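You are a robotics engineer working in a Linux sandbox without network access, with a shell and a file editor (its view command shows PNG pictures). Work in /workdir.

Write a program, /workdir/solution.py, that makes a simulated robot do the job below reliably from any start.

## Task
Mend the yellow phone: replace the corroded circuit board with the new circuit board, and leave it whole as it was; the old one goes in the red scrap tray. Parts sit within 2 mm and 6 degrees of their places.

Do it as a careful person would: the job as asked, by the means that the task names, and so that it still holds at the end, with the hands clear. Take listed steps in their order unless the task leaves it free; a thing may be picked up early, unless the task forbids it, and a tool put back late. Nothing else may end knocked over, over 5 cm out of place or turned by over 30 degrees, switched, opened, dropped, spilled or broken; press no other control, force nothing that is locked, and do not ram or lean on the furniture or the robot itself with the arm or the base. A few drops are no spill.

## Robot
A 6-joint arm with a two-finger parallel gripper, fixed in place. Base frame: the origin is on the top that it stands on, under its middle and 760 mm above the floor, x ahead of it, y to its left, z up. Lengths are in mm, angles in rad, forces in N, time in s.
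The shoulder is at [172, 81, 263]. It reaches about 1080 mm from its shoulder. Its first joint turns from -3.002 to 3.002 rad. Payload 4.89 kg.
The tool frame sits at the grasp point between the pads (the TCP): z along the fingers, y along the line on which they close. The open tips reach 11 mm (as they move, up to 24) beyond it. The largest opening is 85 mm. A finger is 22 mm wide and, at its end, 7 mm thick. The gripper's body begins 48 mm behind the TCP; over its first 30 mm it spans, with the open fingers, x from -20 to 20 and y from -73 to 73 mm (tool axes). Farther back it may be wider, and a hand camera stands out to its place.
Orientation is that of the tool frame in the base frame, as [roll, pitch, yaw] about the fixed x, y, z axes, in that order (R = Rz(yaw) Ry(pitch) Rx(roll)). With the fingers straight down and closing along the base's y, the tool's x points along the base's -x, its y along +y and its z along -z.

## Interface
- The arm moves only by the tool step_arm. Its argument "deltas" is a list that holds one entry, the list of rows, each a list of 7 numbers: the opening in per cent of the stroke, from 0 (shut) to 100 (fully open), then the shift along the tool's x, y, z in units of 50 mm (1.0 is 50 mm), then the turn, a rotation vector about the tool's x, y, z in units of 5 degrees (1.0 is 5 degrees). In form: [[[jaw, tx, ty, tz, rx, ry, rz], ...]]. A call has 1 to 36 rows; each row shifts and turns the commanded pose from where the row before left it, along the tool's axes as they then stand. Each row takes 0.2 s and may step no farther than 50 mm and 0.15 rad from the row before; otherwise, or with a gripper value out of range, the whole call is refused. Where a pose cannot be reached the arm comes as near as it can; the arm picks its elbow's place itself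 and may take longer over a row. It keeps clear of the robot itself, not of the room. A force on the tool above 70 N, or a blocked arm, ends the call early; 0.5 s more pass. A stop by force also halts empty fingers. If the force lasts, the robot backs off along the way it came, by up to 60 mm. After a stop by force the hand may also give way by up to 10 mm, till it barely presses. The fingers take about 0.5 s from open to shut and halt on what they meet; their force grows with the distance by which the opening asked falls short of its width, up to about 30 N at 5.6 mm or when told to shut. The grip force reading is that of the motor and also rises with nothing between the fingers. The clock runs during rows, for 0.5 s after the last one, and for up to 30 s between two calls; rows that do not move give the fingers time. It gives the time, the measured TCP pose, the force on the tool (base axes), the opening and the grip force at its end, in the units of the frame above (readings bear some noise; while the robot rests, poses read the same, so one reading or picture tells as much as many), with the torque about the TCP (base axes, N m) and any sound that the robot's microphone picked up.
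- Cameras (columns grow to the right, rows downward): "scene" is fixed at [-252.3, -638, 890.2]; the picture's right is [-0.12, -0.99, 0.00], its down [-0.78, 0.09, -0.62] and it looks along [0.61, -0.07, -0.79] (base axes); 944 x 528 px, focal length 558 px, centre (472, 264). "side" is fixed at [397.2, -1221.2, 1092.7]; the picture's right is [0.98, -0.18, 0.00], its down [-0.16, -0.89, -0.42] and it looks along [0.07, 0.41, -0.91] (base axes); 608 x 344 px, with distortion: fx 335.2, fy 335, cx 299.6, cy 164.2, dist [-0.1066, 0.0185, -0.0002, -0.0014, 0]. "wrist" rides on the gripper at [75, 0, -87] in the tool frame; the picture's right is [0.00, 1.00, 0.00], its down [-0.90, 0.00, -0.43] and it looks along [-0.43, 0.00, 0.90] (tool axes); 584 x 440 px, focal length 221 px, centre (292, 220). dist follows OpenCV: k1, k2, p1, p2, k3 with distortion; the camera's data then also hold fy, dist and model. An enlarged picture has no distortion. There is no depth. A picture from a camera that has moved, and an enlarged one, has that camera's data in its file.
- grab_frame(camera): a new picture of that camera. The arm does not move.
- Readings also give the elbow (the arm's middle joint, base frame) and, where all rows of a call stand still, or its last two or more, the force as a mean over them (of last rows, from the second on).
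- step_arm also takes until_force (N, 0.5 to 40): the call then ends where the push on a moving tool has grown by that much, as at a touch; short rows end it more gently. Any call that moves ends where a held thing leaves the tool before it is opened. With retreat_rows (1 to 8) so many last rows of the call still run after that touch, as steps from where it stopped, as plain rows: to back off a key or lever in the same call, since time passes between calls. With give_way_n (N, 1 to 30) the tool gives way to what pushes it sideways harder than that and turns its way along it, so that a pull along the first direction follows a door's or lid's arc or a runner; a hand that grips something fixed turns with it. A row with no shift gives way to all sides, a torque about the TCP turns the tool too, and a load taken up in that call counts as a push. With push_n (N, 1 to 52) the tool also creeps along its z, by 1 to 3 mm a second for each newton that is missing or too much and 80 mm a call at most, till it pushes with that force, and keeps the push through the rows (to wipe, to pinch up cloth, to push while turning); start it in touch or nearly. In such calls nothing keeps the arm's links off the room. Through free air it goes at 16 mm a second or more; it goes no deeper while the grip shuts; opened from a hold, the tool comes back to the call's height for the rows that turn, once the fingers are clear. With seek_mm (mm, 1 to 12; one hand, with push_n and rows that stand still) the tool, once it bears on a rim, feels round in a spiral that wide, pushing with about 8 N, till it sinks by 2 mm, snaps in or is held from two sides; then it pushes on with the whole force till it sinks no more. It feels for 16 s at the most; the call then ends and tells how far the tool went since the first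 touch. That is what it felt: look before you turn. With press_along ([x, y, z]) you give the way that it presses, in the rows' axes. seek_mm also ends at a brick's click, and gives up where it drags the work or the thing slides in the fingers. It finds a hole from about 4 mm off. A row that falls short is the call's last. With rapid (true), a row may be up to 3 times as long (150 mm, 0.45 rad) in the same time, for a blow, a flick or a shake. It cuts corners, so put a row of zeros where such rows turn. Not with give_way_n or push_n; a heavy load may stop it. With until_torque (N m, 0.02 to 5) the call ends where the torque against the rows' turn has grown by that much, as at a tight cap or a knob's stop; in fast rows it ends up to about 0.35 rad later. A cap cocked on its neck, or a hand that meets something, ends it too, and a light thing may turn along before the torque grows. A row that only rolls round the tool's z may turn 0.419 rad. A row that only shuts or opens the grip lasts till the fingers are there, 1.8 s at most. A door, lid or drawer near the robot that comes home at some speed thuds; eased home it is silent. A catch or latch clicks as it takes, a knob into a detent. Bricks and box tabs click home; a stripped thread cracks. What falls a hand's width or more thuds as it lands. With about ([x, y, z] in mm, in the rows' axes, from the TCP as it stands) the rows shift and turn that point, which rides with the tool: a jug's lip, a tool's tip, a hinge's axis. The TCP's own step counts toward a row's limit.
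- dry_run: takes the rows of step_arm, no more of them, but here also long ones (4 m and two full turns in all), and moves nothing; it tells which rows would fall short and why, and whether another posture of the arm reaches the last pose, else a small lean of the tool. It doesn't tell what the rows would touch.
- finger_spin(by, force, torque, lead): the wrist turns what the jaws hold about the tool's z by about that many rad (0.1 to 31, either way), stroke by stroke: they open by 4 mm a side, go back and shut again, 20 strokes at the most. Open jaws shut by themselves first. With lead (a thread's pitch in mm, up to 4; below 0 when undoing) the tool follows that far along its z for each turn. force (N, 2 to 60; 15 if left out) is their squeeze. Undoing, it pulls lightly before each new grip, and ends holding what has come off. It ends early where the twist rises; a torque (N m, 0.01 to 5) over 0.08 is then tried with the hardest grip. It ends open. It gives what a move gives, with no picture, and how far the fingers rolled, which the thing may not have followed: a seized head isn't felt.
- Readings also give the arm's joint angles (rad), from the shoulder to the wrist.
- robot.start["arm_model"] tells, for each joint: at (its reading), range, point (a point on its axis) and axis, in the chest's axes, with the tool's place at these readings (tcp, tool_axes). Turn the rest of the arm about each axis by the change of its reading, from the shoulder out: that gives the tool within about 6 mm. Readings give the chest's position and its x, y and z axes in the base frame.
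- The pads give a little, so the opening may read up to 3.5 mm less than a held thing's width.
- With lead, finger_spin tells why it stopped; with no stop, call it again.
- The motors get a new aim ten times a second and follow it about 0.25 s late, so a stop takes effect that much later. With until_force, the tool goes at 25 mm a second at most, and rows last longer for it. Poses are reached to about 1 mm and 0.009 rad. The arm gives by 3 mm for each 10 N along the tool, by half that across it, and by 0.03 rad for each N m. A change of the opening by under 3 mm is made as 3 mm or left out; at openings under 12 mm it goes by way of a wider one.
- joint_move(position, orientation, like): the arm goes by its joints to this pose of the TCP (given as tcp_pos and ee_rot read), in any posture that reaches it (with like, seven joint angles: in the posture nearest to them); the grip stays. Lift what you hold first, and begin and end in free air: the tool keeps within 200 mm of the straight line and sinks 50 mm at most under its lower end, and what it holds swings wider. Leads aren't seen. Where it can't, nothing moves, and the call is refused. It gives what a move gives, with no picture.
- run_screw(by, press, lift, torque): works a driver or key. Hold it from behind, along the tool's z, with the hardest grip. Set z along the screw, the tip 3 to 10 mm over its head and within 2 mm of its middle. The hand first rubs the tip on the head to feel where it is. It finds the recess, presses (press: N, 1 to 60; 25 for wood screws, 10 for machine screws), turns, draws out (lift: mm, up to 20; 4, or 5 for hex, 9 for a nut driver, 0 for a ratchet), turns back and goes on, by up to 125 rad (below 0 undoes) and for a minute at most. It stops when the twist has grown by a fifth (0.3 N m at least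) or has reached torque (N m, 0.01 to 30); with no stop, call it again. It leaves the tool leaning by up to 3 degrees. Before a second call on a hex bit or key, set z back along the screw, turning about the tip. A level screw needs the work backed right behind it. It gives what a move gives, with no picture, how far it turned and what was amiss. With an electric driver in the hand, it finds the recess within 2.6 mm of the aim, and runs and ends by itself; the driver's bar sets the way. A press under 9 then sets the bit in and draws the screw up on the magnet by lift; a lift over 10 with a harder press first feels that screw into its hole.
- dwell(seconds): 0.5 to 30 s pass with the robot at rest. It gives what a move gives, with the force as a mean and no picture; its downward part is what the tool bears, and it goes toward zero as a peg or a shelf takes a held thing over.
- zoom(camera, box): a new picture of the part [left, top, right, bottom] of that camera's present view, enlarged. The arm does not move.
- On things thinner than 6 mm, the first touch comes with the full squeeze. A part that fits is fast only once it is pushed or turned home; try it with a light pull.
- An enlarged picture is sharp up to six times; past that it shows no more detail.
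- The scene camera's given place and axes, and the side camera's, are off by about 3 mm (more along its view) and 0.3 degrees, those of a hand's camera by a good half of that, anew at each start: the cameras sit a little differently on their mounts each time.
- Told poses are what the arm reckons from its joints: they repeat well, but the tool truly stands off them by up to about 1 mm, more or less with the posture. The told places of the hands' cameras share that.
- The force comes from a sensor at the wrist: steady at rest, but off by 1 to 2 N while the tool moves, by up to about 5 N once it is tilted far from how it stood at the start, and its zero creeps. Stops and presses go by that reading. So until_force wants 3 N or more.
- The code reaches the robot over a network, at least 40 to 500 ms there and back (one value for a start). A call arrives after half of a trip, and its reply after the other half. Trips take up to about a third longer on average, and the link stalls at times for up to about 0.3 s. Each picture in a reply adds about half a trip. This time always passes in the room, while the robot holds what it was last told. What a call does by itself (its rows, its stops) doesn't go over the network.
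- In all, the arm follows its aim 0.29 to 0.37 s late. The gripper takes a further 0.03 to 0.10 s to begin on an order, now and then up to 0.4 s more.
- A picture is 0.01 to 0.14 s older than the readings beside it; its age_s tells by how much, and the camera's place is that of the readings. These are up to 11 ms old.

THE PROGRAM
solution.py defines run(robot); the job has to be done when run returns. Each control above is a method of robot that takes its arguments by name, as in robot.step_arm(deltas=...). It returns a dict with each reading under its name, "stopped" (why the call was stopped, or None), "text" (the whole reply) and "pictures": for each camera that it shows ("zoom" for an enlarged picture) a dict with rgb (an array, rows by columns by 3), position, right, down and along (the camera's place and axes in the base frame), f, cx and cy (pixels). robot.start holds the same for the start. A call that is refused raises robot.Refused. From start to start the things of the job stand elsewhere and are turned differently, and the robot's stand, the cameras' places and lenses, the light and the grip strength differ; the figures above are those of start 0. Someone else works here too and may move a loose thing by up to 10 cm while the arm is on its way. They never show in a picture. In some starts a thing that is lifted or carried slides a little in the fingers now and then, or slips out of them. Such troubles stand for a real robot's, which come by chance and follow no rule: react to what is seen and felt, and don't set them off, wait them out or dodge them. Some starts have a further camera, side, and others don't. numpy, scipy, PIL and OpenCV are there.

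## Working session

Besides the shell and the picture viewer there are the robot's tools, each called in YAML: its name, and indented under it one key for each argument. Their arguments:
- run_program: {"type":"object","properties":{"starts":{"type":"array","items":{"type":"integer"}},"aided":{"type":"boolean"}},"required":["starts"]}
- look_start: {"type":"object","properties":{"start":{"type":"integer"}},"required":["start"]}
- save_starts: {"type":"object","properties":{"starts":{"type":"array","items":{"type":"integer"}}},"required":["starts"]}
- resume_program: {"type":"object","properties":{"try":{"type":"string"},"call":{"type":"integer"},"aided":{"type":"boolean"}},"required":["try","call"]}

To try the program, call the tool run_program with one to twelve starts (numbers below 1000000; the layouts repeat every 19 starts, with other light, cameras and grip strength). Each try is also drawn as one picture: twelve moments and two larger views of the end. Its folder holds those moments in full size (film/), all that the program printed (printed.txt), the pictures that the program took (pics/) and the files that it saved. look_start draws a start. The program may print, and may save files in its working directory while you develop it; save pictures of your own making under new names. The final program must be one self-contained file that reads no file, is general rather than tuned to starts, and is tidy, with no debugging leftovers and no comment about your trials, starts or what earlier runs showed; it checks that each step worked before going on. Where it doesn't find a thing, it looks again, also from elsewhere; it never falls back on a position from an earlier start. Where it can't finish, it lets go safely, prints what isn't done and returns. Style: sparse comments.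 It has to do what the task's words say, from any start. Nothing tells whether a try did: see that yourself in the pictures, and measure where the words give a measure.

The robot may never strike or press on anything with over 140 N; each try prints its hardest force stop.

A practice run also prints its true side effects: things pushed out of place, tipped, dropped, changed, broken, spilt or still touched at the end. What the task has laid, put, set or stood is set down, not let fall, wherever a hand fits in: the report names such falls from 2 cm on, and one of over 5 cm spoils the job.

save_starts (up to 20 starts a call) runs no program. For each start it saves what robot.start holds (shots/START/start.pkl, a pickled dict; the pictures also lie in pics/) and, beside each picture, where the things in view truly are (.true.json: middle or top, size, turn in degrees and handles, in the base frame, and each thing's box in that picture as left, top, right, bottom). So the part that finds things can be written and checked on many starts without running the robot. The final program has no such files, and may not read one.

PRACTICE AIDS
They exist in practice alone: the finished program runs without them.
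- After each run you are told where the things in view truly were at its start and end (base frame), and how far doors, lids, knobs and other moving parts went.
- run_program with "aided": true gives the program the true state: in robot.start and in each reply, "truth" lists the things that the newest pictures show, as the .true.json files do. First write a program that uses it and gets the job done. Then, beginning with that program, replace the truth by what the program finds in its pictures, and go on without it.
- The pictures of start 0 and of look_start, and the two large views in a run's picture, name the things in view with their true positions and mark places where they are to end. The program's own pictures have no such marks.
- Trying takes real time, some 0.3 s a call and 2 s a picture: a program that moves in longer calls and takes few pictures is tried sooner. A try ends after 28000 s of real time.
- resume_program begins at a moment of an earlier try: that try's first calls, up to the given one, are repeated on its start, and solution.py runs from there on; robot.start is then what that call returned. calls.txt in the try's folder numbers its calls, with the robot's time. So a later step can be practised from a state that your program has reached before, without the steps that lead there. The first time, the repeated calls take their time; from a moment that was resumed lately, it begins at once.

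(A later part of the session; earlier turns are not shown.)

```bash
cd /workdir && cat src/40_job.py
```

```text
# ---------------------------------------------------------------- the job

class Slip(Exception):
    pass


class Job:
    def __init__(self, robot):
        self.robot, self.arm = robot, Arm(robot)
        self.bench = None
        self.inside = [OLD_BOARD, BLOCK, COVER, SPEAKER, BATTERY, SHELL]
        self.held = self.hold = self.span = None
        watch(self)  #dev

    @property
    def phone(self):
        return self.bench.where[CHASSIS]

    def dislike(self, hand, T=None):
        """Rates a hand pose by the wrist's range, also for where it would put the part at T into the phone."""
        barred = lambda hand: abs(wrap(self.arm.roll_at(hand))) > ROLL_LIMIT - 0.5 * lean_of(hand)
        at_seat = hand if T is None else self.phone @ inv(T) @ hand
        cramped = np.linalg.norm(place(hand, (0, 0, -240))[:2]) < 360
        return 100 * barred(hand) + 8 * cramped + 2 * barred(at_seat) + 0.2 * (1 - at_seat[:3, 0] @ self.phone[:3, 1])

    def upright(self, T, at):
        """An upright hand in the level frame of T, turned round if the wrist needs that."""
        hands = [level(T) @ flat(0, at[1], 0, yaw) @ pose((at[0], 0, at[2]), UPRIGHT) for yaw in (0, np.pi)]
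        return min(hands, key=lambda hand: self.dislike(hand, level(T)))

    def overhead(self, T, back, height):
        """An upright hand whose camera looks at the origin of T from `back` mm before the TCP."""
        return self.upright(T, (0, 0, height)) @ pose((-back, 0, 0))

    def go(self, target, opening=None):
        """Travels to above the target, with the hand and what it holds higher than all on the mat."""
        arm = self.arm
        opening = arm.opening if opening is None else opening
        points = hand_points(min(arm.width, opening))
        if self.held:
            points = np.vstack([hand_points(arm.width), place(self.hold, self.held.box)])
        safe = self.bench.highest(self.held) + max((points @ -T[2, :3]).max() for T in (arm.aim, target))
        for margin in (4, 6, 40):
            if arm.aim[2, 3] < safe + margin - 1:
                arm.lift(safe + margin - arm.aim[2, 3])
                self.check_grip()
            arm.opening = opening
            stopped = arm.travel(raised(target, max(0, safe + margin - target[2, 3])), safe + margin)
            self.check_grip()
            if not stopped:
                return
        raise Trouble('the arm met something on its way')

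    def check_grip(self):
        if self.held and (self.arm.lost or self.arm.width < self.span - 3.5):
            raise Slip

    # finding things

    def find_phone(self):
        arm, pictures, home = self.arm, self.robot.start['pictures'], self.arm.aim.copy()
        for swing in (0, 0.3, -0.3, 0.7, -0.7):
            if swing:
                arm.travel(flat(0, 0, 0, swing) @ home, home[2, 3])
                pictures = {name: self.robot.grab_frame(camera=name)['pictures'][name] for name in pictures}
            spots = sorted((spot for picture in pictures.values() for spot in yellow_spots(View(picture))), key=lambda s: -s[0])
            for _, spot in spots[:4]:
                arm.travel(pose(spot + (0, 0, 130) - 45 * arm.aim[:3, 0], arm.aim[:3, :3]), home[2, 3])
                view = arm.look(spot + corners((-110, 110), (-110, 110), (50,)))
                T, quality = search(SHELL, view, [flat(*spot)], 50, np.pi, (3, 3, 3, 0.003, 0.003, 0.1))
                note('phone', view, SHELL, T, quality)  #dev
                if quality > SEEN and self.calibrate(level(T)):
                    return
        raise Trouble('the yellow phone was not found')

    def calibrate(self, phone):
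        """Fixes the hand camera's mount and the phone's pose from three sides and a touch."""
        arm, sightings = self.arm, []
        self.bench = Bench(phone, self.inside)
        way = np.sign(wrap(arm.roll_at(phone @ pose(turn=UPRIGHT))))
        for yaw, back in ((way * np.pi, 48), (way * np.pi / 2, 62), (0, 48)):
            self.go(phone @ flat(0, 0, 0, yaw) @ pose((0, -back, 82), UPRIGHT))
            view = arm.look(SHELL.around(phone, 14))
            T, quality = search(SHELL, view, [phone], 15, 0.05, (3, 3, 3, 0.006, 0.006, 0.1))
            note('view', view, SHELL, T, quality)  #dev
            if quality > SEEN:
                sightings.append((view, T))
        if len(sightings) < 2 or quality < SEEN:
            return False
        self.go(self.upright(phone, (0, 5, 58 + tip_reach(30))), opening=30)
        if not arm.touch(raised(arm.aim, -18), step=1.5):
            return False
        arm.lift(-1.3)
        phone = raised(phone, arm.tool[2, 3] - tip_reach(arm.width) - SHELL.top - phone[2, 3])
        arm.lift(8)
        arm.mount[:], phone = reconcile(SHELL, sightings, phone)
        say('calib', phone[:3, 3], np.degrees(rotvec(phone)), arm.mount * (1, 1, 1, 1e3, 1e3, 1e3), [round(agreement(SHELL, [v], phone), 2) for v, _ in sightings])  #dev
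        self.bench = Bench(level(phone), self.inside)
        set_ref(self.phone)  #dev
        return True

    def survey(self):
        """Finds the new board, the tray and the free parts of the mat from above."""
        bench = self.bench
        best = {NEW_BOARD: (None, 0), TRAY: (None, 0)}
        for across in (0, -150, 150):
            self.go(self.overhead(self.phone @ flat(across, 0), 65, 250), opening=STROKE)
            for side in (-1, 1):
                middle = self.phone @ flat(side * 160 + across / 2, 0)
                view = self.arm.look(place(middle, corners((-170, 170), (-140, 140), (MAT,))))
                bench.add_view(view)
                for thing, foot in ((NEW_BOARD, RISER_TOP), (TRAY, MAT)):
                    found = search(thing, view, [raised(middle, foot - thing.foot)], 130, np.pi, LYING)
                    note('survey', view, thing, *found)  #dev
                    best[thing] = max(best[thing], found, key=lambda result: result[1])
            if best[NEW_BOARD][1] > SEEN and best[TRAY][1] > 0.35:
                bench.stand = bench.where[NEW_BOARD] = NEW_BOARD.laid(best[NEW_BOARD][0], self.phone[2, 3] + RISER_TOP)
                bench.where[TRAY] = TRAY.laid(best[TRAY][0], self.phone[2, 3] + MAT)
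                return
        raise Trouble('the new board and the scrap tray were not both found')

    def look(self, points):
        return self.arm.look(points, [self.held.around(self.arm.tool @ self.hold, 1.5)] if self.held else ())

    def sight(self, part, spread):
        """The pose of a part that is close to where it is believed to be, else None."""
        T = self.bench.where[part]
        look, side = max(((look, side) for look, first in part.looks for side in part.alike(first)),
                         key=lambda pair: (T @ inv(pair[1]))[2, 2])
        view = self.look(part.around(T, 12))
        T, quality = search(look, view, [T @ inv(side)], 10, 0.3, spread)
        note('see', view, look, T, quality)  #dev
        return self.bench.settled(look, T) @ side if quality > part.certain else None

    def see(self, part, spread):
        T = self.sight(part, spread)
        if T is not None:
            self.bench.where[part] = T
        return T is not None

    def find(self, part):
        T = self.bench.where[part]
        back, height = {CHASSIS: (40, 75), TRAY: (40, 130)}.get(part, (0, 0))
        self.go(self.overhead(flat(*place(T, part.centre)[:2], 0, yaw_of(T)), back, height), opening=min(part.width + 9, STROKE))
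        if not self.see(part, LYING if part in (BLOCK, CHASSIS, TRAY) else FREE):
            self.hunt(part)

    def hunt(self, part):
        """Looks for a part that has fallen or been moved, ever more widely and from several sides."""
        bench, last = self.bench, self.bench.where[part]
        centre = flat(*place(last, part.centre)[:2], self.phone[2, 3], yaw_of(self.phone))
        heading = wrap(yaw_of(last) - yaw_of(centre))
        for turn, reach, swing, leaning in ((0, 42 if part is BLOCK else 70, 0.8, True), (0, 120, np.pi, False),
                                            (np.pi / 2, 70, np.pi, True), (np.pi, 190, np.pi, False)):
            self.go(self.overhead(centre @ flat(0, 0, 0, turn), 70, 150), opening=STROKE)
            radius = min(reach, 5 * part.size)
            steps = np.linspace(radius - reach, reach - radius, int(np.ceil(reach / radius - 0.1)))
            finds = []
            for x, y, _ in corners(steps, steps, (0,)):
                window, half = centre @ flat(x, y), radius + part.size
                view = self.arm.look(place(window, corners((-half, half), (-half, half), (25,))))
                for look, side in part.looks:
                    stances = look.stances(heading, leaning)
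                    found = scan(look, view, window @ flat(0, 0, 0, heading), radius, swing if look is part else np.pi, stances)
                    finds += [(quality - 0.6 * (look.certain - part.certain), view, look, side, T) for quality, T in found]
                note('scan', view, *max(((look, T, quality) for quality, v, look, _, T in finds if v is view), key=lambda f: f[2], default=(None, None, 0)))  #dev
            tried = []
            for quality, view, look, side, T in sorted(finds, key=lambda find: -find[0]):
                if quality < 0.4 or len(tried) == 3:
                    break
                if all(other is not look or np.linalg.norm(look.apart(T, U)[0]) > 4 for other, U in tried):
                    tried.append((look, T))
                    if self.confirm(part, view, look, side, T, last):
                        return self.review(part, view)
        raise Trouble(f'the {part.name} was not found')

    def confirm(self, part, view, look, side, T, last):
        """Checks a sighting from nearer by and from the side, and that the part rests on something there."""
        bench, gauge = self.bench, self.bench.gauge(part)
        if self.is_twin(part, T):
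            return False
        point = place(T, look.middle)
        ray = (point - view.eye()) / (view.eye() - point)[2]
        resting = T
        for _ in range(3):
            resting = pose(gauge(place(resting @ side, part.body)) * ray) @ resting
        self.go(self.overhead(flat(*point[:2], 0, yaw_of(T)), 10, max(85, point[2] + 50)), opening=STROKE)
        second = self.arm.look(np.vstack([look.around(T, 12), look.around(resting, 12)]))
        guesses = [resting, T, pose(6 * ray) @ T, pose(-6 * ray) @ T]
        guesses += [turned(guess, look.middle, (0, 0, np.pi)) for guess in guesses if look is not part]
        near, quality = search(look, second, guesses, 12, 0.15, LOOSE)
        if near is None:
            return False
        seen = place(near, look.middle)
        T, _ = fit(look, [view, second], pose(crossing([(view.eye(), point), (second.eye(), seen)]) - seen) @ near, LOOSE)
        quality = [agreement(look, [v], T) for v in (view, second)]
        gap = gauge(place(T @ side, part.body))
        note('hunt', second, look, T, quality[1], f'{quality[0]:.2f} gap {gap:.1f}')  #dev
        rests = -4 < gap < 5 or part in (CHASSIS, TRAY) or (min(quality) > 0.85 and part is not BLOCK)
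        if np.mean(quality) < look.certain or min(quality) < look.certain - 0.12 or not rests:
            return False
        bench.where[part] = min(part.alike(bench.settled(look, T) @ side), key=lambda T: part.apart(last, T)[1])
        say('FOUND', look.name, place(inv(self.phone) @ T, look.middle).round(), np.degrees(rotvec(inv(self.phone) @ T)).round(), loud=True)  #dev
        if part in self.inside and np.abs((place(bench.where[part], part.box) - place(self.phone, part.box))[:, 2]).max() > 2:
            self.inside.remove(part)
        return True

    def is_twin(self, part, T):
        """Whether what was taken for one board is the other."""
        return part in BOARDS and np.linalg.norm(part.apart(T, self.bench.where[BOARDS[part is OLD_BOARD]])[0]) < 5

    def neighbours(self, part):
        """The loose things near a part, nearest first."""
        where = self.bench.where
        centre = lambda thing: place(where[thing], thing.centre)
        gap = lambda other: np.linalg.norm(centre(other) - centre(part)) - other.size - part.size
        return sorted((other for other in where.keys() - {part, CHASSIS, *self.inside} if gap(other) < 30), key=gap)

    def review(self, part, view):
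        """Follows the things around a part, which may have been shifted too."""
        where = self.bench.where
        view.hide(part.around(where[part], 1))
        for other in self.neighbours(part):
            for radius, swing in ((10, 0.3), (110, 1.0)):
                T, quality = search(other, view, [where[other]], radius, swing, LYING)
                note('review', view, other, T, quality)  #dev
                if quality > 0.75 and not self.is_twin(other, T):
                    where[other] = self.bench.settled(other, T)
                    break

    def anchor(self):
        """Measures the phone's place anew by the topmost thing that is fixed in it."""
        where = self.bench.where
        for mark in (SHELL, COVER, OLD_BOARD, NEW_BOARD, CHASSIS):
            if mark in self.inside + [CHASSIS]:
                before = where[mark]
                self.find(mark)
                if mark in self.inside + [CHASSIS]:
                    shift = mark.laid(where[mark], 0) @ inv(mark.laid(before, 0))
                    say('anchor', mark.name, (inv(self.phone) @ shift @ self.phone)[:3, 3], np.degrees(yaw_of(shift)))  #dev
                    where[mark] = before
                    where.update({thing: shift @ where[thing] for thing in self.inside + [CHASSIS]})
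                    return

    # handling things

    def plan(self, part):
        T = self.bench.where[part]
        if part in self.inside:
            hand = self.upright(T, (0, part.middle[1], part.tips + tip_reach(part.width)))
            return Grasp(hand, part.width, part.width + 9, True)
        return best_grasp(part, T, self.bench.gauge(part), lambda hand: self.dislike(hand, T))

    def make_room(self, part):
        """Slides a part that the fingers cannot get round, or else takes its nearest neighbour away."""
        bench = self.bench
        push = best_push(part, bench.where[part], bench.gauge(part), self.dislike)
        if push:
            return self.slide(part, *push)
        for other in self.neighbours(part):
            if other not in (TRAY, *BOARDS) and self.plan(other):
                say('clear away', other.name, loud=True)  #dev
                self.transfer(other, self.park)
                return self.hunt(part)
        if not bench.snags:
            raise Trouble(f'the {part.name} lies where it cannot be gripped')
        bench.snags = []

    def slide(self, part, hand, opening, shift):
        arm, way = self.arm, unit(shift)
        say('push', part.name, place(inv(self.phone), hand[:3, 3]).round(), (self.phone[:3, :3].T @ shift).round(), loud=True)  #dev
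        self.go(hand, opening=opening)
        if not arm.touch(raised(hand, 4), force=5, step=5):
            if arm.touch(hand):
                arm.lift(-0.6)
            start = arm.tool[:3, 3]
            arm.touch(pose(shift + 5 * way) @ arm.aim, force=8, step=4)
            self.bench.where[part] = pose(((arm.tool[:3, 3] - start) @ way - 3) * way) @ self.bench.where[part]
            arm.move(pose(-2 * way) @ raised(arm.aim, 2))
        self.hunt(part)

    def work_loose(self):
        """Pulls lightly and twists a little, so that a clipped part comes off and the holder stays put."""
        arm = self.arm
        start, pulled = arm.tool[2, 3], raised(arm.aim, 3.2)
        for twist in (0, 0.018, -0.018, 0.03, -0.03):
            arm.move(pulled @ flat(0, 0, 0, twist))
            say('pull', twist, arm.tool[2, 3] - start, arm.force[2], arm.heard)  #dev
            if 'pop' in arm.heard or arm.tool[2, 3] > start + 2:
                if twist:
                    arm.move(pulled)
                return True
        arm.move(raised(pulled, -3.2))
        return False

    def pick(self, part):
        arm, where = self.arm, self.bench.where
        for attempt in range(12):
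            T, grasp = where[part], self.plan(part)
            if grasp is None:
                self.make_room(part)
                continue
            say('grasp', part.name, place(inv(T), grasp.hand[:3, 3]) - (0, part.middle[1], 0), np.degrees(rotvec(inv(pose(turn=UPRIGHT)) @ inv(T) @ grasp.hand)), grasp.opening, loud=not grasp.usual)  #dev
            self.go(grasp.hand @ pose((0, 0, -25)), opening=grasp.opening)
            if not self.see(part, LYING):
                if part in self.inside:
                    self.anchor()
                self.find(part)
                continue
            shift, turn = part.apart(T, where[part])
            if np.linalg.norm(shift) > 3 or turn > 0.08:
                continue
            T, hand = where[part], pose(place(where[part], part.centre) - place(T, part.centre)) @ grasp.hand
            grasp = self.plan(part)
            if grasp is None or np.linalg.norm(rotvec(inv(hand) @ grasp.hand)) > 0.1 or abs(grasp.opening - arm.opening) > 0.1:
                continue
            hand = grasp.hand
            if lean_of(hand) > 0.1 and arm.touch(hand @ pose((0, 0, -25)), force=6, step=5):
                continue
            if arm.touch(hand, force=6, step=4) and np.linalg.norm(arm.tool[:3, 3] - hand[:3, 3]) > 1.5:
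                say('blocked', part.name, (inv(hand) @ arm.tool)[:3, 3], loud=True)  #dev
                self.bench.add_snag(arm.tool, grasp.opening)
                self.hunt(part)
                continue
            arm.lost, arm.heard = False, ''
            arm.grip(grasp.width - 8)
            if abs(arm.width - grasp.width) < 3:
                hold = pose((inv(arm.tool) @ hand)[:3, 3] * (1, 0, 1)) @ inv(hand) @ T
                if not (part.snaps and part in self.inside) or self.work_loose():
                    self.held, self.hold, self.span, self.bench.snags = part, hold, grasp.width, []
                    return self.lift_off(part)
            say('missed', part.name, arm.width, loud=True)  #dev
            arm.grip(grasp.opening)
            self.bench.add_snag(hand, grasp.opening)
            self.hunt(part)
        raise Trouble(f'the {part.name} could not be gripped')

    def lift_off(self, part):
        """Lifts the held part clear; a loose board that comes along with it is put back and eased off."""
        arm = self.arm
        if part in self.inside:
            self.inside.remove(part)
            if part in (COVER, BLOCK):
                board = self.inside[0]
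                arm.lift(1 if part.snaps else 4, step=1.5)
                for twist in (0.015, -0.015) * 4:
                    T = self.sight(board, FREE)
                    if T is None or board.apart(self.bench.where[board], T)[0][2] < 1.3:
                        break
                    say('CLING', loud=True)  #dev
                    arm.move(raised(arm.aim, -3.5) @ flat(0, 0, 0, twist), arm.aim, step=1.5)
        arm.lift(8, step=1.5)
        self.check_grip()

    def in_hand(self):
        """Measures how the held part sits between the fingers."""
        part = self.held
        self.check_grip()
        view = self.arm.look(part.around(self.arm.tool @ self.hold, 8))
        T = view.tool @ self.hold
        spread = (0.15, 3, 0.3, 0.01, 0.004, 0.01) if part is BLOCK else (0.15, 3, 1, 0.05, 0.04 if part in BOARDS else 0.004, 0.01)
        found, quality = search(part, view, [T], 8, 0.0, spread)
        if quality < 0.8:
            slid = [nudged(part, T, (0, 0, z, pitch, 0, 0)) for z in (0, -3) for pitch in (0, -0.15, 0.15, -0.35, 0.35)]
            found, quality = max((found, quality), search(part, view, slid, 10, 0.0, spread), key=lambda result: result[1])
        note('in hand', view, part, found, quality, ref=T)  #dev
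        if quality > 0.5:
            self.hold = inv(view.tool) @ turned(found, part.centre, (0, -rotvec(inv(T) @ found)[1], 0))
        return quality > 0.5

    def holds_well(self):
        """Whether the fingers are where the part's seat has room for them."""
        part, hand = self.held, inv(self.hold)
        tips = place(hand, corners((-11, 11), (0,), (tip_reach(part.width),)))
        return (abs(hand[0, 1]) > 0.99 and hand[2, 2] < -0.99 and tips[:, 2].min() > part.tips - (1.0 if part is BLOCK else 2.2)
                and abs(tips[:, 1].mean() - part.middle[1]) < max(8, part.half[1] / 2.2) and self.dislike(self.phone @ hand) < 50)

    def release(self, extra):
        self.bench.where[self.held] = self.arm.tool @ self.hold
        self.held = None
        self.arm.grip(self.span + extra)

    def set_down(self, T, back_off=0):
        """Lowers the held part onto a flat surface; it is let go only if it lands at T's height."""
        arm, part = self.arm, self.held
        for attempt in range(2):
            hand = landing(part, T, self.hold, self.span, self.bench.gauge(part), self.dislike)
            if hand is None:
                return False
            self.go(hand)
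            if not arm.touch(raised(hand, 3), force=5, step=5):
                arm.touch(raised(hand, -12))
            self.check_grip()
            say('set down', part.name, arm.tool[2, 3] - hand[2, 3], np.degrees(tilt_of(hand @ self.hold)), np.degrees(lean_of(hand)))  #dev
            if arm.tool[2, 3] < hand[2, 3] + 2.5:
                if back_off:
                    arm.lift(back_off)
                self.release(4)
                self.bench.where[part] = part.laid(self.bench.where[part], T[2, 3] + part.foot)
                return True
            self.go(hand)
            self.in_hand()
        return False

    def park(self, part):
        taken = []
        for attempt in range(4):
            T = self.bench.stand if part is NEW_BOARD and not taken else self.bench.free_spot(part, taken)
            if self.set_down(T):
                return
            taken.append(T)
        raise Trouble(f'there is no room for the {part.name}')

    def lay_in_tray(self, part):
        where = self.bench.where
        for attempt in range(6):
            tray = where[TRAY]
            self.go(level(tray) @ flat(0, 25 * (attempt % 3 - 1) * (attempt > 1)) @ inv(self.hold))
            view = self.look(TRAY.around(tray, 100))
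            found, quality = search(TRAY, view, [tray], 110, 0.8, LYING)
            note('tray', view, TRAY, found, quality)  #dev
            if quality > TRAY.certain:
                where[TRAY] = TRAY.laid(found, self.phone[2, 3] + MAT)
                if np.linalg.norm(found[:2, 3] - tray[:2, 3]) < 15 and self.set_down(raised(where[TRAY], TRAY_FLOOR - part.foot), 4):
                    # Open fingers wedge between the tray's walls and would lift it.
                    return self.arm.grip(part.width - 8)
        raise Trouble('the corroded board could not be laid in the tray')

    def seat(self, part):
        if part is BLOCK:
            return NEW_BOARD.laid(self.bench.where[NEW_BOARD], self.phone[2, 3] + NEW_BOARD.foot)
        return self.phone

    def insert(self, part):
        """Lowers the held part into its seat, or parks it if it will not go in as it is held."""
        arm, seat = self.arm, self.seat(part)
        if self.holds_well():
            self.go(seat @ inv(self.hold))
            arm.heard = ''
            for dx, dy in ((0, 0), (0, 0), (0, 0.7), (0, -0.7), (0.7, 0), (-0.7, 0)):
                if not (self.in_hand() and self.holds_well()):
                    break
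                target = seat @ flat(dx, dy) @ inv(self.hold)
                above = raised(target, 12 if part is SHELL else 7.5)
                arm.move(above, free=True)
                self.check_grip()
                touched = arm.touch(raised(target, -4))
                self.check_grip()
                arm.lift(-1.3)
                say('bear', part.name, (inv(seat) @ arm.tool @ self.hold)[:3, 3], arm.force, arm.heard)  #dev
                if not touched:
                    break
                if arm.tool[2, 3] - target[2, 3] < (2.8 if part.snaps or part in BOARDS else 1.2):
                    arm.move(arm.tool)
                    return self.release(7)
                arm.move(above)
        say('not inserted', part.name, loud=True)  #dev
        self.park(part)

    def press(self, part, along):
        """Presses a clipped part home with the shut fingertips."""
        arm = self.arm
        top = self.upright(self.bench.where[part], (0, part.middle[1] + along, part.top + tip_reach(0)))
        self.go(top, opening=0)
        arm.touch(raised(top, -4), step=1.5)
        start, bearing = arm.aim.copy(), arm.force[2]
        for depth in (3, 6, 8, 10, 12, 14, 16):
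            arm.move(raised(start, -depth))
            say('press', depth, arm.tool[2, 3] - top[2, 3], arm.force[2] - bearing, arm.width, arm.heard)  #dev
            if 'snap' in arm.heard or arm.force[2] - bearing > 36:
                break
        arm.move(raised(start, 6))

    # the steps

    def transfer(self, part, put):
        """Picks a part up, hands it to `put` and finds out where it has ended."""
        try:
            self.pick(part)
            put(part)
        except Slip:
            say('SLIP', part.name, loud=True)  #dev
            self.bench.where[part], self.held = self.arm.tool @ self.hold, None
            self.hunt(part)
        else:
            self.find(part)

    def repeat(self, part, put, done):
        for attempt in range(8):
            if done(part):
                return
            self.transfer(part, put)
        if not done(part):
            raise Trouble(f'the {part.name} did not stay where it was put')

    def lies_free(self, part):
        heights = place(self.bench.where[part], part.box)[::2, 2] - self.phone[2, 3]
        if np.abs(heights - (RISER_TOP if part is NEW_BOARD else MAT)).max() > 2:
            return False
        grasp = self.plan(part)
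        return grasp is not None and grasp.usual

    def lies_in_tray(self, part):
        if part in self.inside:
            return False
        self.find(TRAY)
        points = place(inv(self.bench.where[TRAY]) @ self.bench.where[part], part.box)
        return (np.abs(points) < (*TRAY.half, TRAY.top)).all()

    def sits(self, part, height):
        """Whether the part is over its seat and at most that far above it."""
        seat, T = self.seat(part), self.bench.where[part]
        shift, turn = part.apart(seat, T)
        say('sits', part.name, shift, np.degrees(turn))  #dev
        return np.linalg.norm(shift[:2]) < 1.7 and -1.5 < shift[2] < height and turn < min(0.08, 1.6 / part.size)

    def is_home(self, part):
        """Checks that a part is in its place, and presses it home if it clips."""
        if not part.snaps:
            return self.sits(part, 1.1)
        for along in (0, -0.4, 0.4):
            if not self.sits(part, 2.6):
                return False
            self.press(part, along * part.half[1])
            self.find(part)
            if self.sits(part, 1.1 if 'snap' in self.arm.heard else 0.5):
                return True
        return False

    def put_aside(self, part):
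        self.repeat(part, self.park, self.lies_free)

    def scrap(self, part):
        if part not in self.inside:
            self.find(part)
        self.repeat(part, self.lay_in_tray, self.lies_in_tray)

    def install(self, part):
        if not self.inside:
            self.anchor()
        for attempt in range(7):
            self.transfer(part, self.insert)
            if self.is_home(part):
                self.inside.append(part)
                return
            if self.sits(part, 2.6):
                self.inside.append(part)
            self.put_aside(part)
            self.anchor()
            if self.inside and not self.inside[-1].snaps:
                below = self.inside[-1]
                self.find(below)
                if not self.is_home(below):
                    self.inside = [other for other in self.inside if other is not below]
                    self.install(below)
        raise Trouble(f'the {part.name} would not go in')

    def leave(self):
        """Sets down what is still held and lifts the hand clear."""
        if self.held:
            try:
                self.park(self.held)
            except (Trouble, Slip):
                self.arm.touch(raised(self.arm.aim, -90), step=3)
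                self.release(4)
        self.arm.lift(80)


def run(robot):
    job = Job(robot)
    steps = [('find the phone', job.find_phone, ()), ('find the new board and the tray', job.survey, ())]
    steps += [(f'take out the {part.name}', job.put_aside, (part,)) for part in (SHELL, BATTERY, SPEAKER, COVER, BLOCK)]
    steps += [('put the corroded board in the tray', job.scrap, (OLD_BOARD,))]
    steps += [(f'fit the {part.name}', job.install, (part,)) for part in (NEW_BOARD, BLOCK, COVER, SPEAKER, BATTERY, SHELL)]
    steps += [('check the tray', job.scrap, (OLD_BOARD,))]
    steps = steps[SKIP:]  #dev
    try:
        while steps:
            steps[0][1](*steps[0][2])
            steps.pop(0)
        print('The phone is mended.')
    except (Trouble, robot.Refused) as trouble:
        print(f'Stopped: {trouble}. Not done:', '; '.join(name for name, _, _ in steps))
        note('end', job.arm.look(), None, None, 0)  #dev
    finally:  #dev
        dump()  #dev
    job.leave()
```

```bash
cd /workdir && cat dev/x1.py dev/st.py dev/ed.py dev/build.py && cat dev/devlog.py && grep -h "SLIP" runs/0{0,1,2}*/printed.txt | sort | uniq -c | sort -rn | head -5; ls runs | tail -20
```

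```text
def run(robot):
    job = restore(robot, STATE); arm = job.arm; b = job.bench
    def photos(T):
        c = flat(*place(T, BLOCK.centre)[:2], job.phone[2, 3], yaw_of(job.phone))
        for yaw, back, h in ((0, 70, 150), (0, 10, 85), (np.pi / 2, 10, 85), (-np.pi/2, 10, 85), (np.pi, 10, 85)):
            job.go(job.overhead(c @ flat(0, 0, 0, yaw), back, h) if yaw != np.pi else c @ flat(0,0,0,yaw) @ pose((0,-10,85), UPRIGHT), opening=STROKE)
            r = 53 if h > 100 else 22
            note('photo', arm.look(place(c, corners((-r, r), (-r, r), (12,)))), BLOCK, T, 0)
    try:
        job.pick(BLOCK)
        spot = job.phone @ flat(-150, -88 + 47.2, MAT - BLOCK.foot)
        job.set_down(spot); job.find(BLOCK)
        for k in range(2):
            T = b.where[BLOCK]
            c = place(T, BLOCK.centre); top = place(T, BLOCK.box)[:, 2].max()
            base = flat(c[0], c[1], c[2], yaw_of(job.phone) + np.pi) @ pose(turn=UPRIGHT)
            hand = base @ pose(turn=(0, -0.7, 0)) @ pose((0, 0, -tip_reach(12)))
            best = None
            for dx in np.arange(-9, 9.1, 1):
                h = hand @ pose((dx, 0, 0))
                h = h @ pose((0, 0, (b.gauge(BLOCK)(place(h, hand_points(12)[:21])) - 0.8) / np.cos(0.7)))
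                p = place(inv(h) @ T, BLOCK.body); bite = ((abs(p[:, 0]) < 11) & (p[:, 2] < tip_reach(12) - 1.2)).mean()
                if best is None or bite > best[0]: best = bite, h
            hand = best[1]; say('bite', best[0], loud=True)
            job.go(hand @ pose((0, 0, -25)), opening=21)
            arm.touch(hand @ pose((0, 0, -25)), force=6, step=5); arm.touch(hand, force=6, step=4)
            arm.lost = False; arm.grip(4); say('w', arm.width, loud=True)
            job.held, job.hold, job.span = BLOCK, inv(arm.tool) @ T, 12
            arm.lift(8, step=1.5)
            h = turned(hand, place(job.hold, BLOCK.centre), (0, 1.4, 0))
            low = min(place(h @ job.hold, BLOCK.box)[:, 2].min(), place(h, hand_points(12))[:, 2].min())
            h = raised(h, job.phone[2, 3] + MAT - low)
            job.go(h); arm.touch(raised(h, 3), force=5, step=5); arm.touch(raised(h, -6))
            job.release(4)
            T = b.where[BLOCK]; say('let go', place(inv(job.phone) @ T, BLOCK.centre), np.degrees(rotvec(inv(job.phone) @ T)), loud=True)
            T = turned(T, BLOCK.centre, inv(job.hold)[:3, 1] * (np.pi / 2 - 1.4))
            b.where[BLOCK] = raised(T, job.phone[2, 3] + MAT - place(T, BLOCK.box)[:, 2].min() + 1.9 * k)
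            photos(b.where[BLOCK])
    finally:
        dump()
exec(open('/workdir/dev/lib.py').read())
exec(open('/workdir/dev/devlog.py').read())
import pickle as pk
class Rb:
    def __init__(s): s.start=pk.load(open('/workdir/shots/1/start.pkl','rb'))
def state(run,i):
    e=load(run+'/')[i]; job=restore(Rb(),e['state'])
    if e['part'] in job.bench.where: job.bench.where[e['part']]=job.bench.settled(e['part'],e['T'])
    return job,e
def plan(job,part):
    t=time.time(); T=job.bench.where[part]; P=job.phone; g=job.plan(part)
    print(part.name,desc(T,part,P))
    if g: print('  grasp',place(inv(T),g.hand[:3,3])-(0,part.middle[1],0),np.degrees(rotvec(inv(pose(turn=UPRIGHT))@inv(T)@g.hand)),g.opening,g.usual)
    else:
        p=best_push(part,T,job.bench.gauge(part),job.dislike)
        print('  push',p and (place(inv(P),p.hand[:3,3]),p.opening,P[:3,:3].T@p.shift))
    print('  ',round(time.time()-t,1),'s')
def edit(p,*pairs):
    s=open('/workdir/'+p).read()
    for a,b in zip(pairs[::2],pairs[1::2]):
        assert a in s,a
        s=s.replace(a,b)
    open('/workdir/'+p,'w').write(s)
import glob,sys,re,pickle
src=''.join(open(f).read() for f in sorted(glob.glob('/workdir/src/*.py')))
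if 'final' in sys.argv:
    src=''.join(l for l in src.splitlines(True) if not l.rstrip().endswith('#dev')).rstrip()+'\n'
else:
    src+=open('/workdir/dev/devlog.py').read()
for f in sys.argv[1:]:
    if f.endswith('.py'): src+='\n\n'+open(f).read()
    if ':' in f:
        r,i=f.split(':'); d=glob.glob(f'/workdir/runs/{r}*')[0]
        e=pickle.load(open(d+'/log.pkl','rb'))[int(i)]
        src+=f"\n\nSTATE = {e['state']!r}\n"; print('resume',d[9:],'call',e['call'])
compile(src,'solution','exec')
open('/workdir/solution.py','w').write(src)
print(len(src.splitlines()),'lines')


import pickle
SKIP = 0
np.set_printoptions(precision=2, suppress=True, linewidth=170)
LOG, TRACE, REF, NOW, JOB = [], [], [np.eye(4)], [0, 0], [None]


def set_ref(T):
    REF[0] = T


def say(*a, loud=False):
    text = ' '.join(f'{v:.2f}' if isinstance(v, (float, np.floating)) else str(v) for v in a)
    if loud: print(f'{NOW[0]:.0f}', text)
    TRACE.append(f'## {NOW[0]:.0f} c{NOW[1]} ' + text)


def trace(r, options):
    NOW[0] = r['t']
    p = place(inv(REF[0]), r['tcp_pos'])
    TRACE.append(f"{r['t']} c{NOW[1]} {p} {r['ee_rot']} F{r['wrist_force']} M{r['wrist_torque']} w{r['width']} g{r['gripper_force']} {options or ''} {(r['stopped'] or '')[:60]} {r.get('heard', '')} |J{r['joint angles']}")
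    if r['stopped'] and 'as was asked' not in r['stopped']: say('STOP', p, r['stopped'][:50], loud=True)
    if 'thud' in str(r.get('heard', '')): say('HEARD', r['heard'], loud=True)


def snapshot():
    job = JOB[0]
    name = lambda v: ('PART', v.name) if isinstance(v, Part) else v
    def enc(v):
        if isinstance(v, dict): return {name(k): enc(x) for k, x in v.items()}
        if isinstance(v, (list, set)): return type(v)(enc(x) for x in v)
        if isinstance(v, np.ndarray): return v.copy()
        if isinstance(v, Bench): return {'BENCH': enc({k: x for k, x in vars(v).items() if k not in 'xy'})}
        return name(v)
    import zlib
    return zlib.compress(pickle.dumps(({k: enc(v) for k, v in vars(job).items() if k not in ('robot', 'arm')},
            {k: enc(v) for k, v in vars(job.arm).items() if k != 'robot'})))


def restore(robot, blob):
    import zlib
    a, b = pickle.loads(zlib.decompress(blob))
    parts = {p.name: p for p in globals().values() if isinstance(p, Part)}
    name = lambda v: parts[v[1]] if isinstance(v, tuple) and len(v) == 2 and isinstance(v[0], str) and v[0] == 'PART' else v
    def dec(v):
        if isinstance(v, dict) and 'BENCH' in v:
            bench = Bench(np.eye(4), []); vars(bench).update(dec(v['BENCH'])); return bench
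        if isinstance(v, dict): return {name(k): dec(x) for k, x in v.items()}
        if isinstance(v, (list, set)): return type(v)(dec(x) for x in v)
        return name(v)
    if 'wrist' not in robot.start.get('pictures', {}):
        robot.start['pictures'] = robot.grab_frame(camera='wrist')['pictures']
    job = Job(robot)
    vars(job).update({k: dec(v) for k, v in a.items()})
    vars(job.arm).update({k: dec(v) for k, v in b.items()})
    set_ref(job.phone)
    return job


DROPS = {}
RNG = [None]


def inject(step, kw):
    job = JOB[0]
    if RNG[0] is None:
        RNG[0] = np.random.default_rng(int(np.asarray(job.robot.start['pictures']['wrist']['rgb']).sum()) + DROPS.get('seed', 0))
    rows, rng = kw['deltas'][0], RNG[0]
    side = np.array([np.hypot(r[1], r[2]) * 50 for r in rows])
    if not job.held or side.sum() < 40:
        return step(**kw)
    key = (job.held.name, OLD_BOARD in job.inside or job.held is OLD_BOARD)
    if key in DROPS or rng.random() > DROPS.get(job.held.name, DROPS['p']):
        DROPS[key] = 0
        return step(**kw)
    DROPS[key] = 1
    d = rng.uniform(0, side.sum()); i = int(np.searchsorted(np.cumsum(side), d))
    f = (d - side[:i].sum()) / side[i]
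    wide = min(100, 100 * (job.span + 4) / STROKE)
    new = [[r[0]] + [v * (i + f) / (i + 1) for v in r[1:]] for r in rows[:i + 1]] + [[wide] + rows[i][1:]]
    if i == len(side) - 2: new[-1] = [wide] + [v * (1 - f) for v in rows[i][1:]]
    new += [[wide] + [0] * 6]
    reply = step(deltas=[new])
    say('INJECT', job.held.name, f'{d:.0f}/{side.sum():.0f}', loud=True)
    reply['stopped'] = 'injected, as was asked: the held thing left the tool'
    return reply


class Counted:
    def __init__(self, robot):
        self._r = robot
    def __getattr__(self, k):
        v = getattr(self._r, k)
        if k in ('step_arm', 'zoom', 'grab_frame', 'dwell', 'dry_run', 'joint_move'):
            def f(**kw):
                NOW[1] += 1
                if k == 'step_arm' and DROPS: return inject(v, kw)
                return v(**kw)
            return f
        return v


def watch(job):
    JOB[0] = job
    job.robot = job.arm.robot = Counted(job.robot)


def note(tag, view, part, T, q, extra='', ref=None, loud=False):
    text = ''
    if T is not None:
        D = inv(REF[0] if ref is None else ref) @ T
        text = f"{np.round(place(D, part.middle) - (part.middle if ref is not None or tag == 'placed' else 0), 1)} r{np.round(np.degrees(rotvec(D)), 1)}"
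    say(f'[{len(LOG)}]', tag, part and part.name, text, float(q), extra, loud=loud)
    LOG.append(dict(tag=tag, rgb=view.rgb.astype(np.uint8), clear=np.packbits(view.clear), told=view.told, focal=view.focal, centre=view.centre, dist=view.dist,
                    mount=view.mount.copy(), tool=getattr(view, 'tool', None), part=part and part.name, T=T, q=q, phone=REF[0], call=NOW[1], state=snapshot()))


def dump():
    pickle.dump(LOG, open('log.pkl', 'wb'))
    open('trace.txt', 'w').write('\n'.join(TRACE))
      2 79 SLIP loudspeaker
      2 56 SLIP battery
      2 39 SLIP shell
      1 95 SLIP camera cover
      1 93 SLIP camera cover
028_start21
028_start22
028_start4
028_start8
029_start0
029_start1
029_start2
029_start3
029_start5
029_start6
029_start7
029_start9
030_start10
030_start11
030_start12
030_start14
030_start15
030_start16
030_start18
030_start22
```

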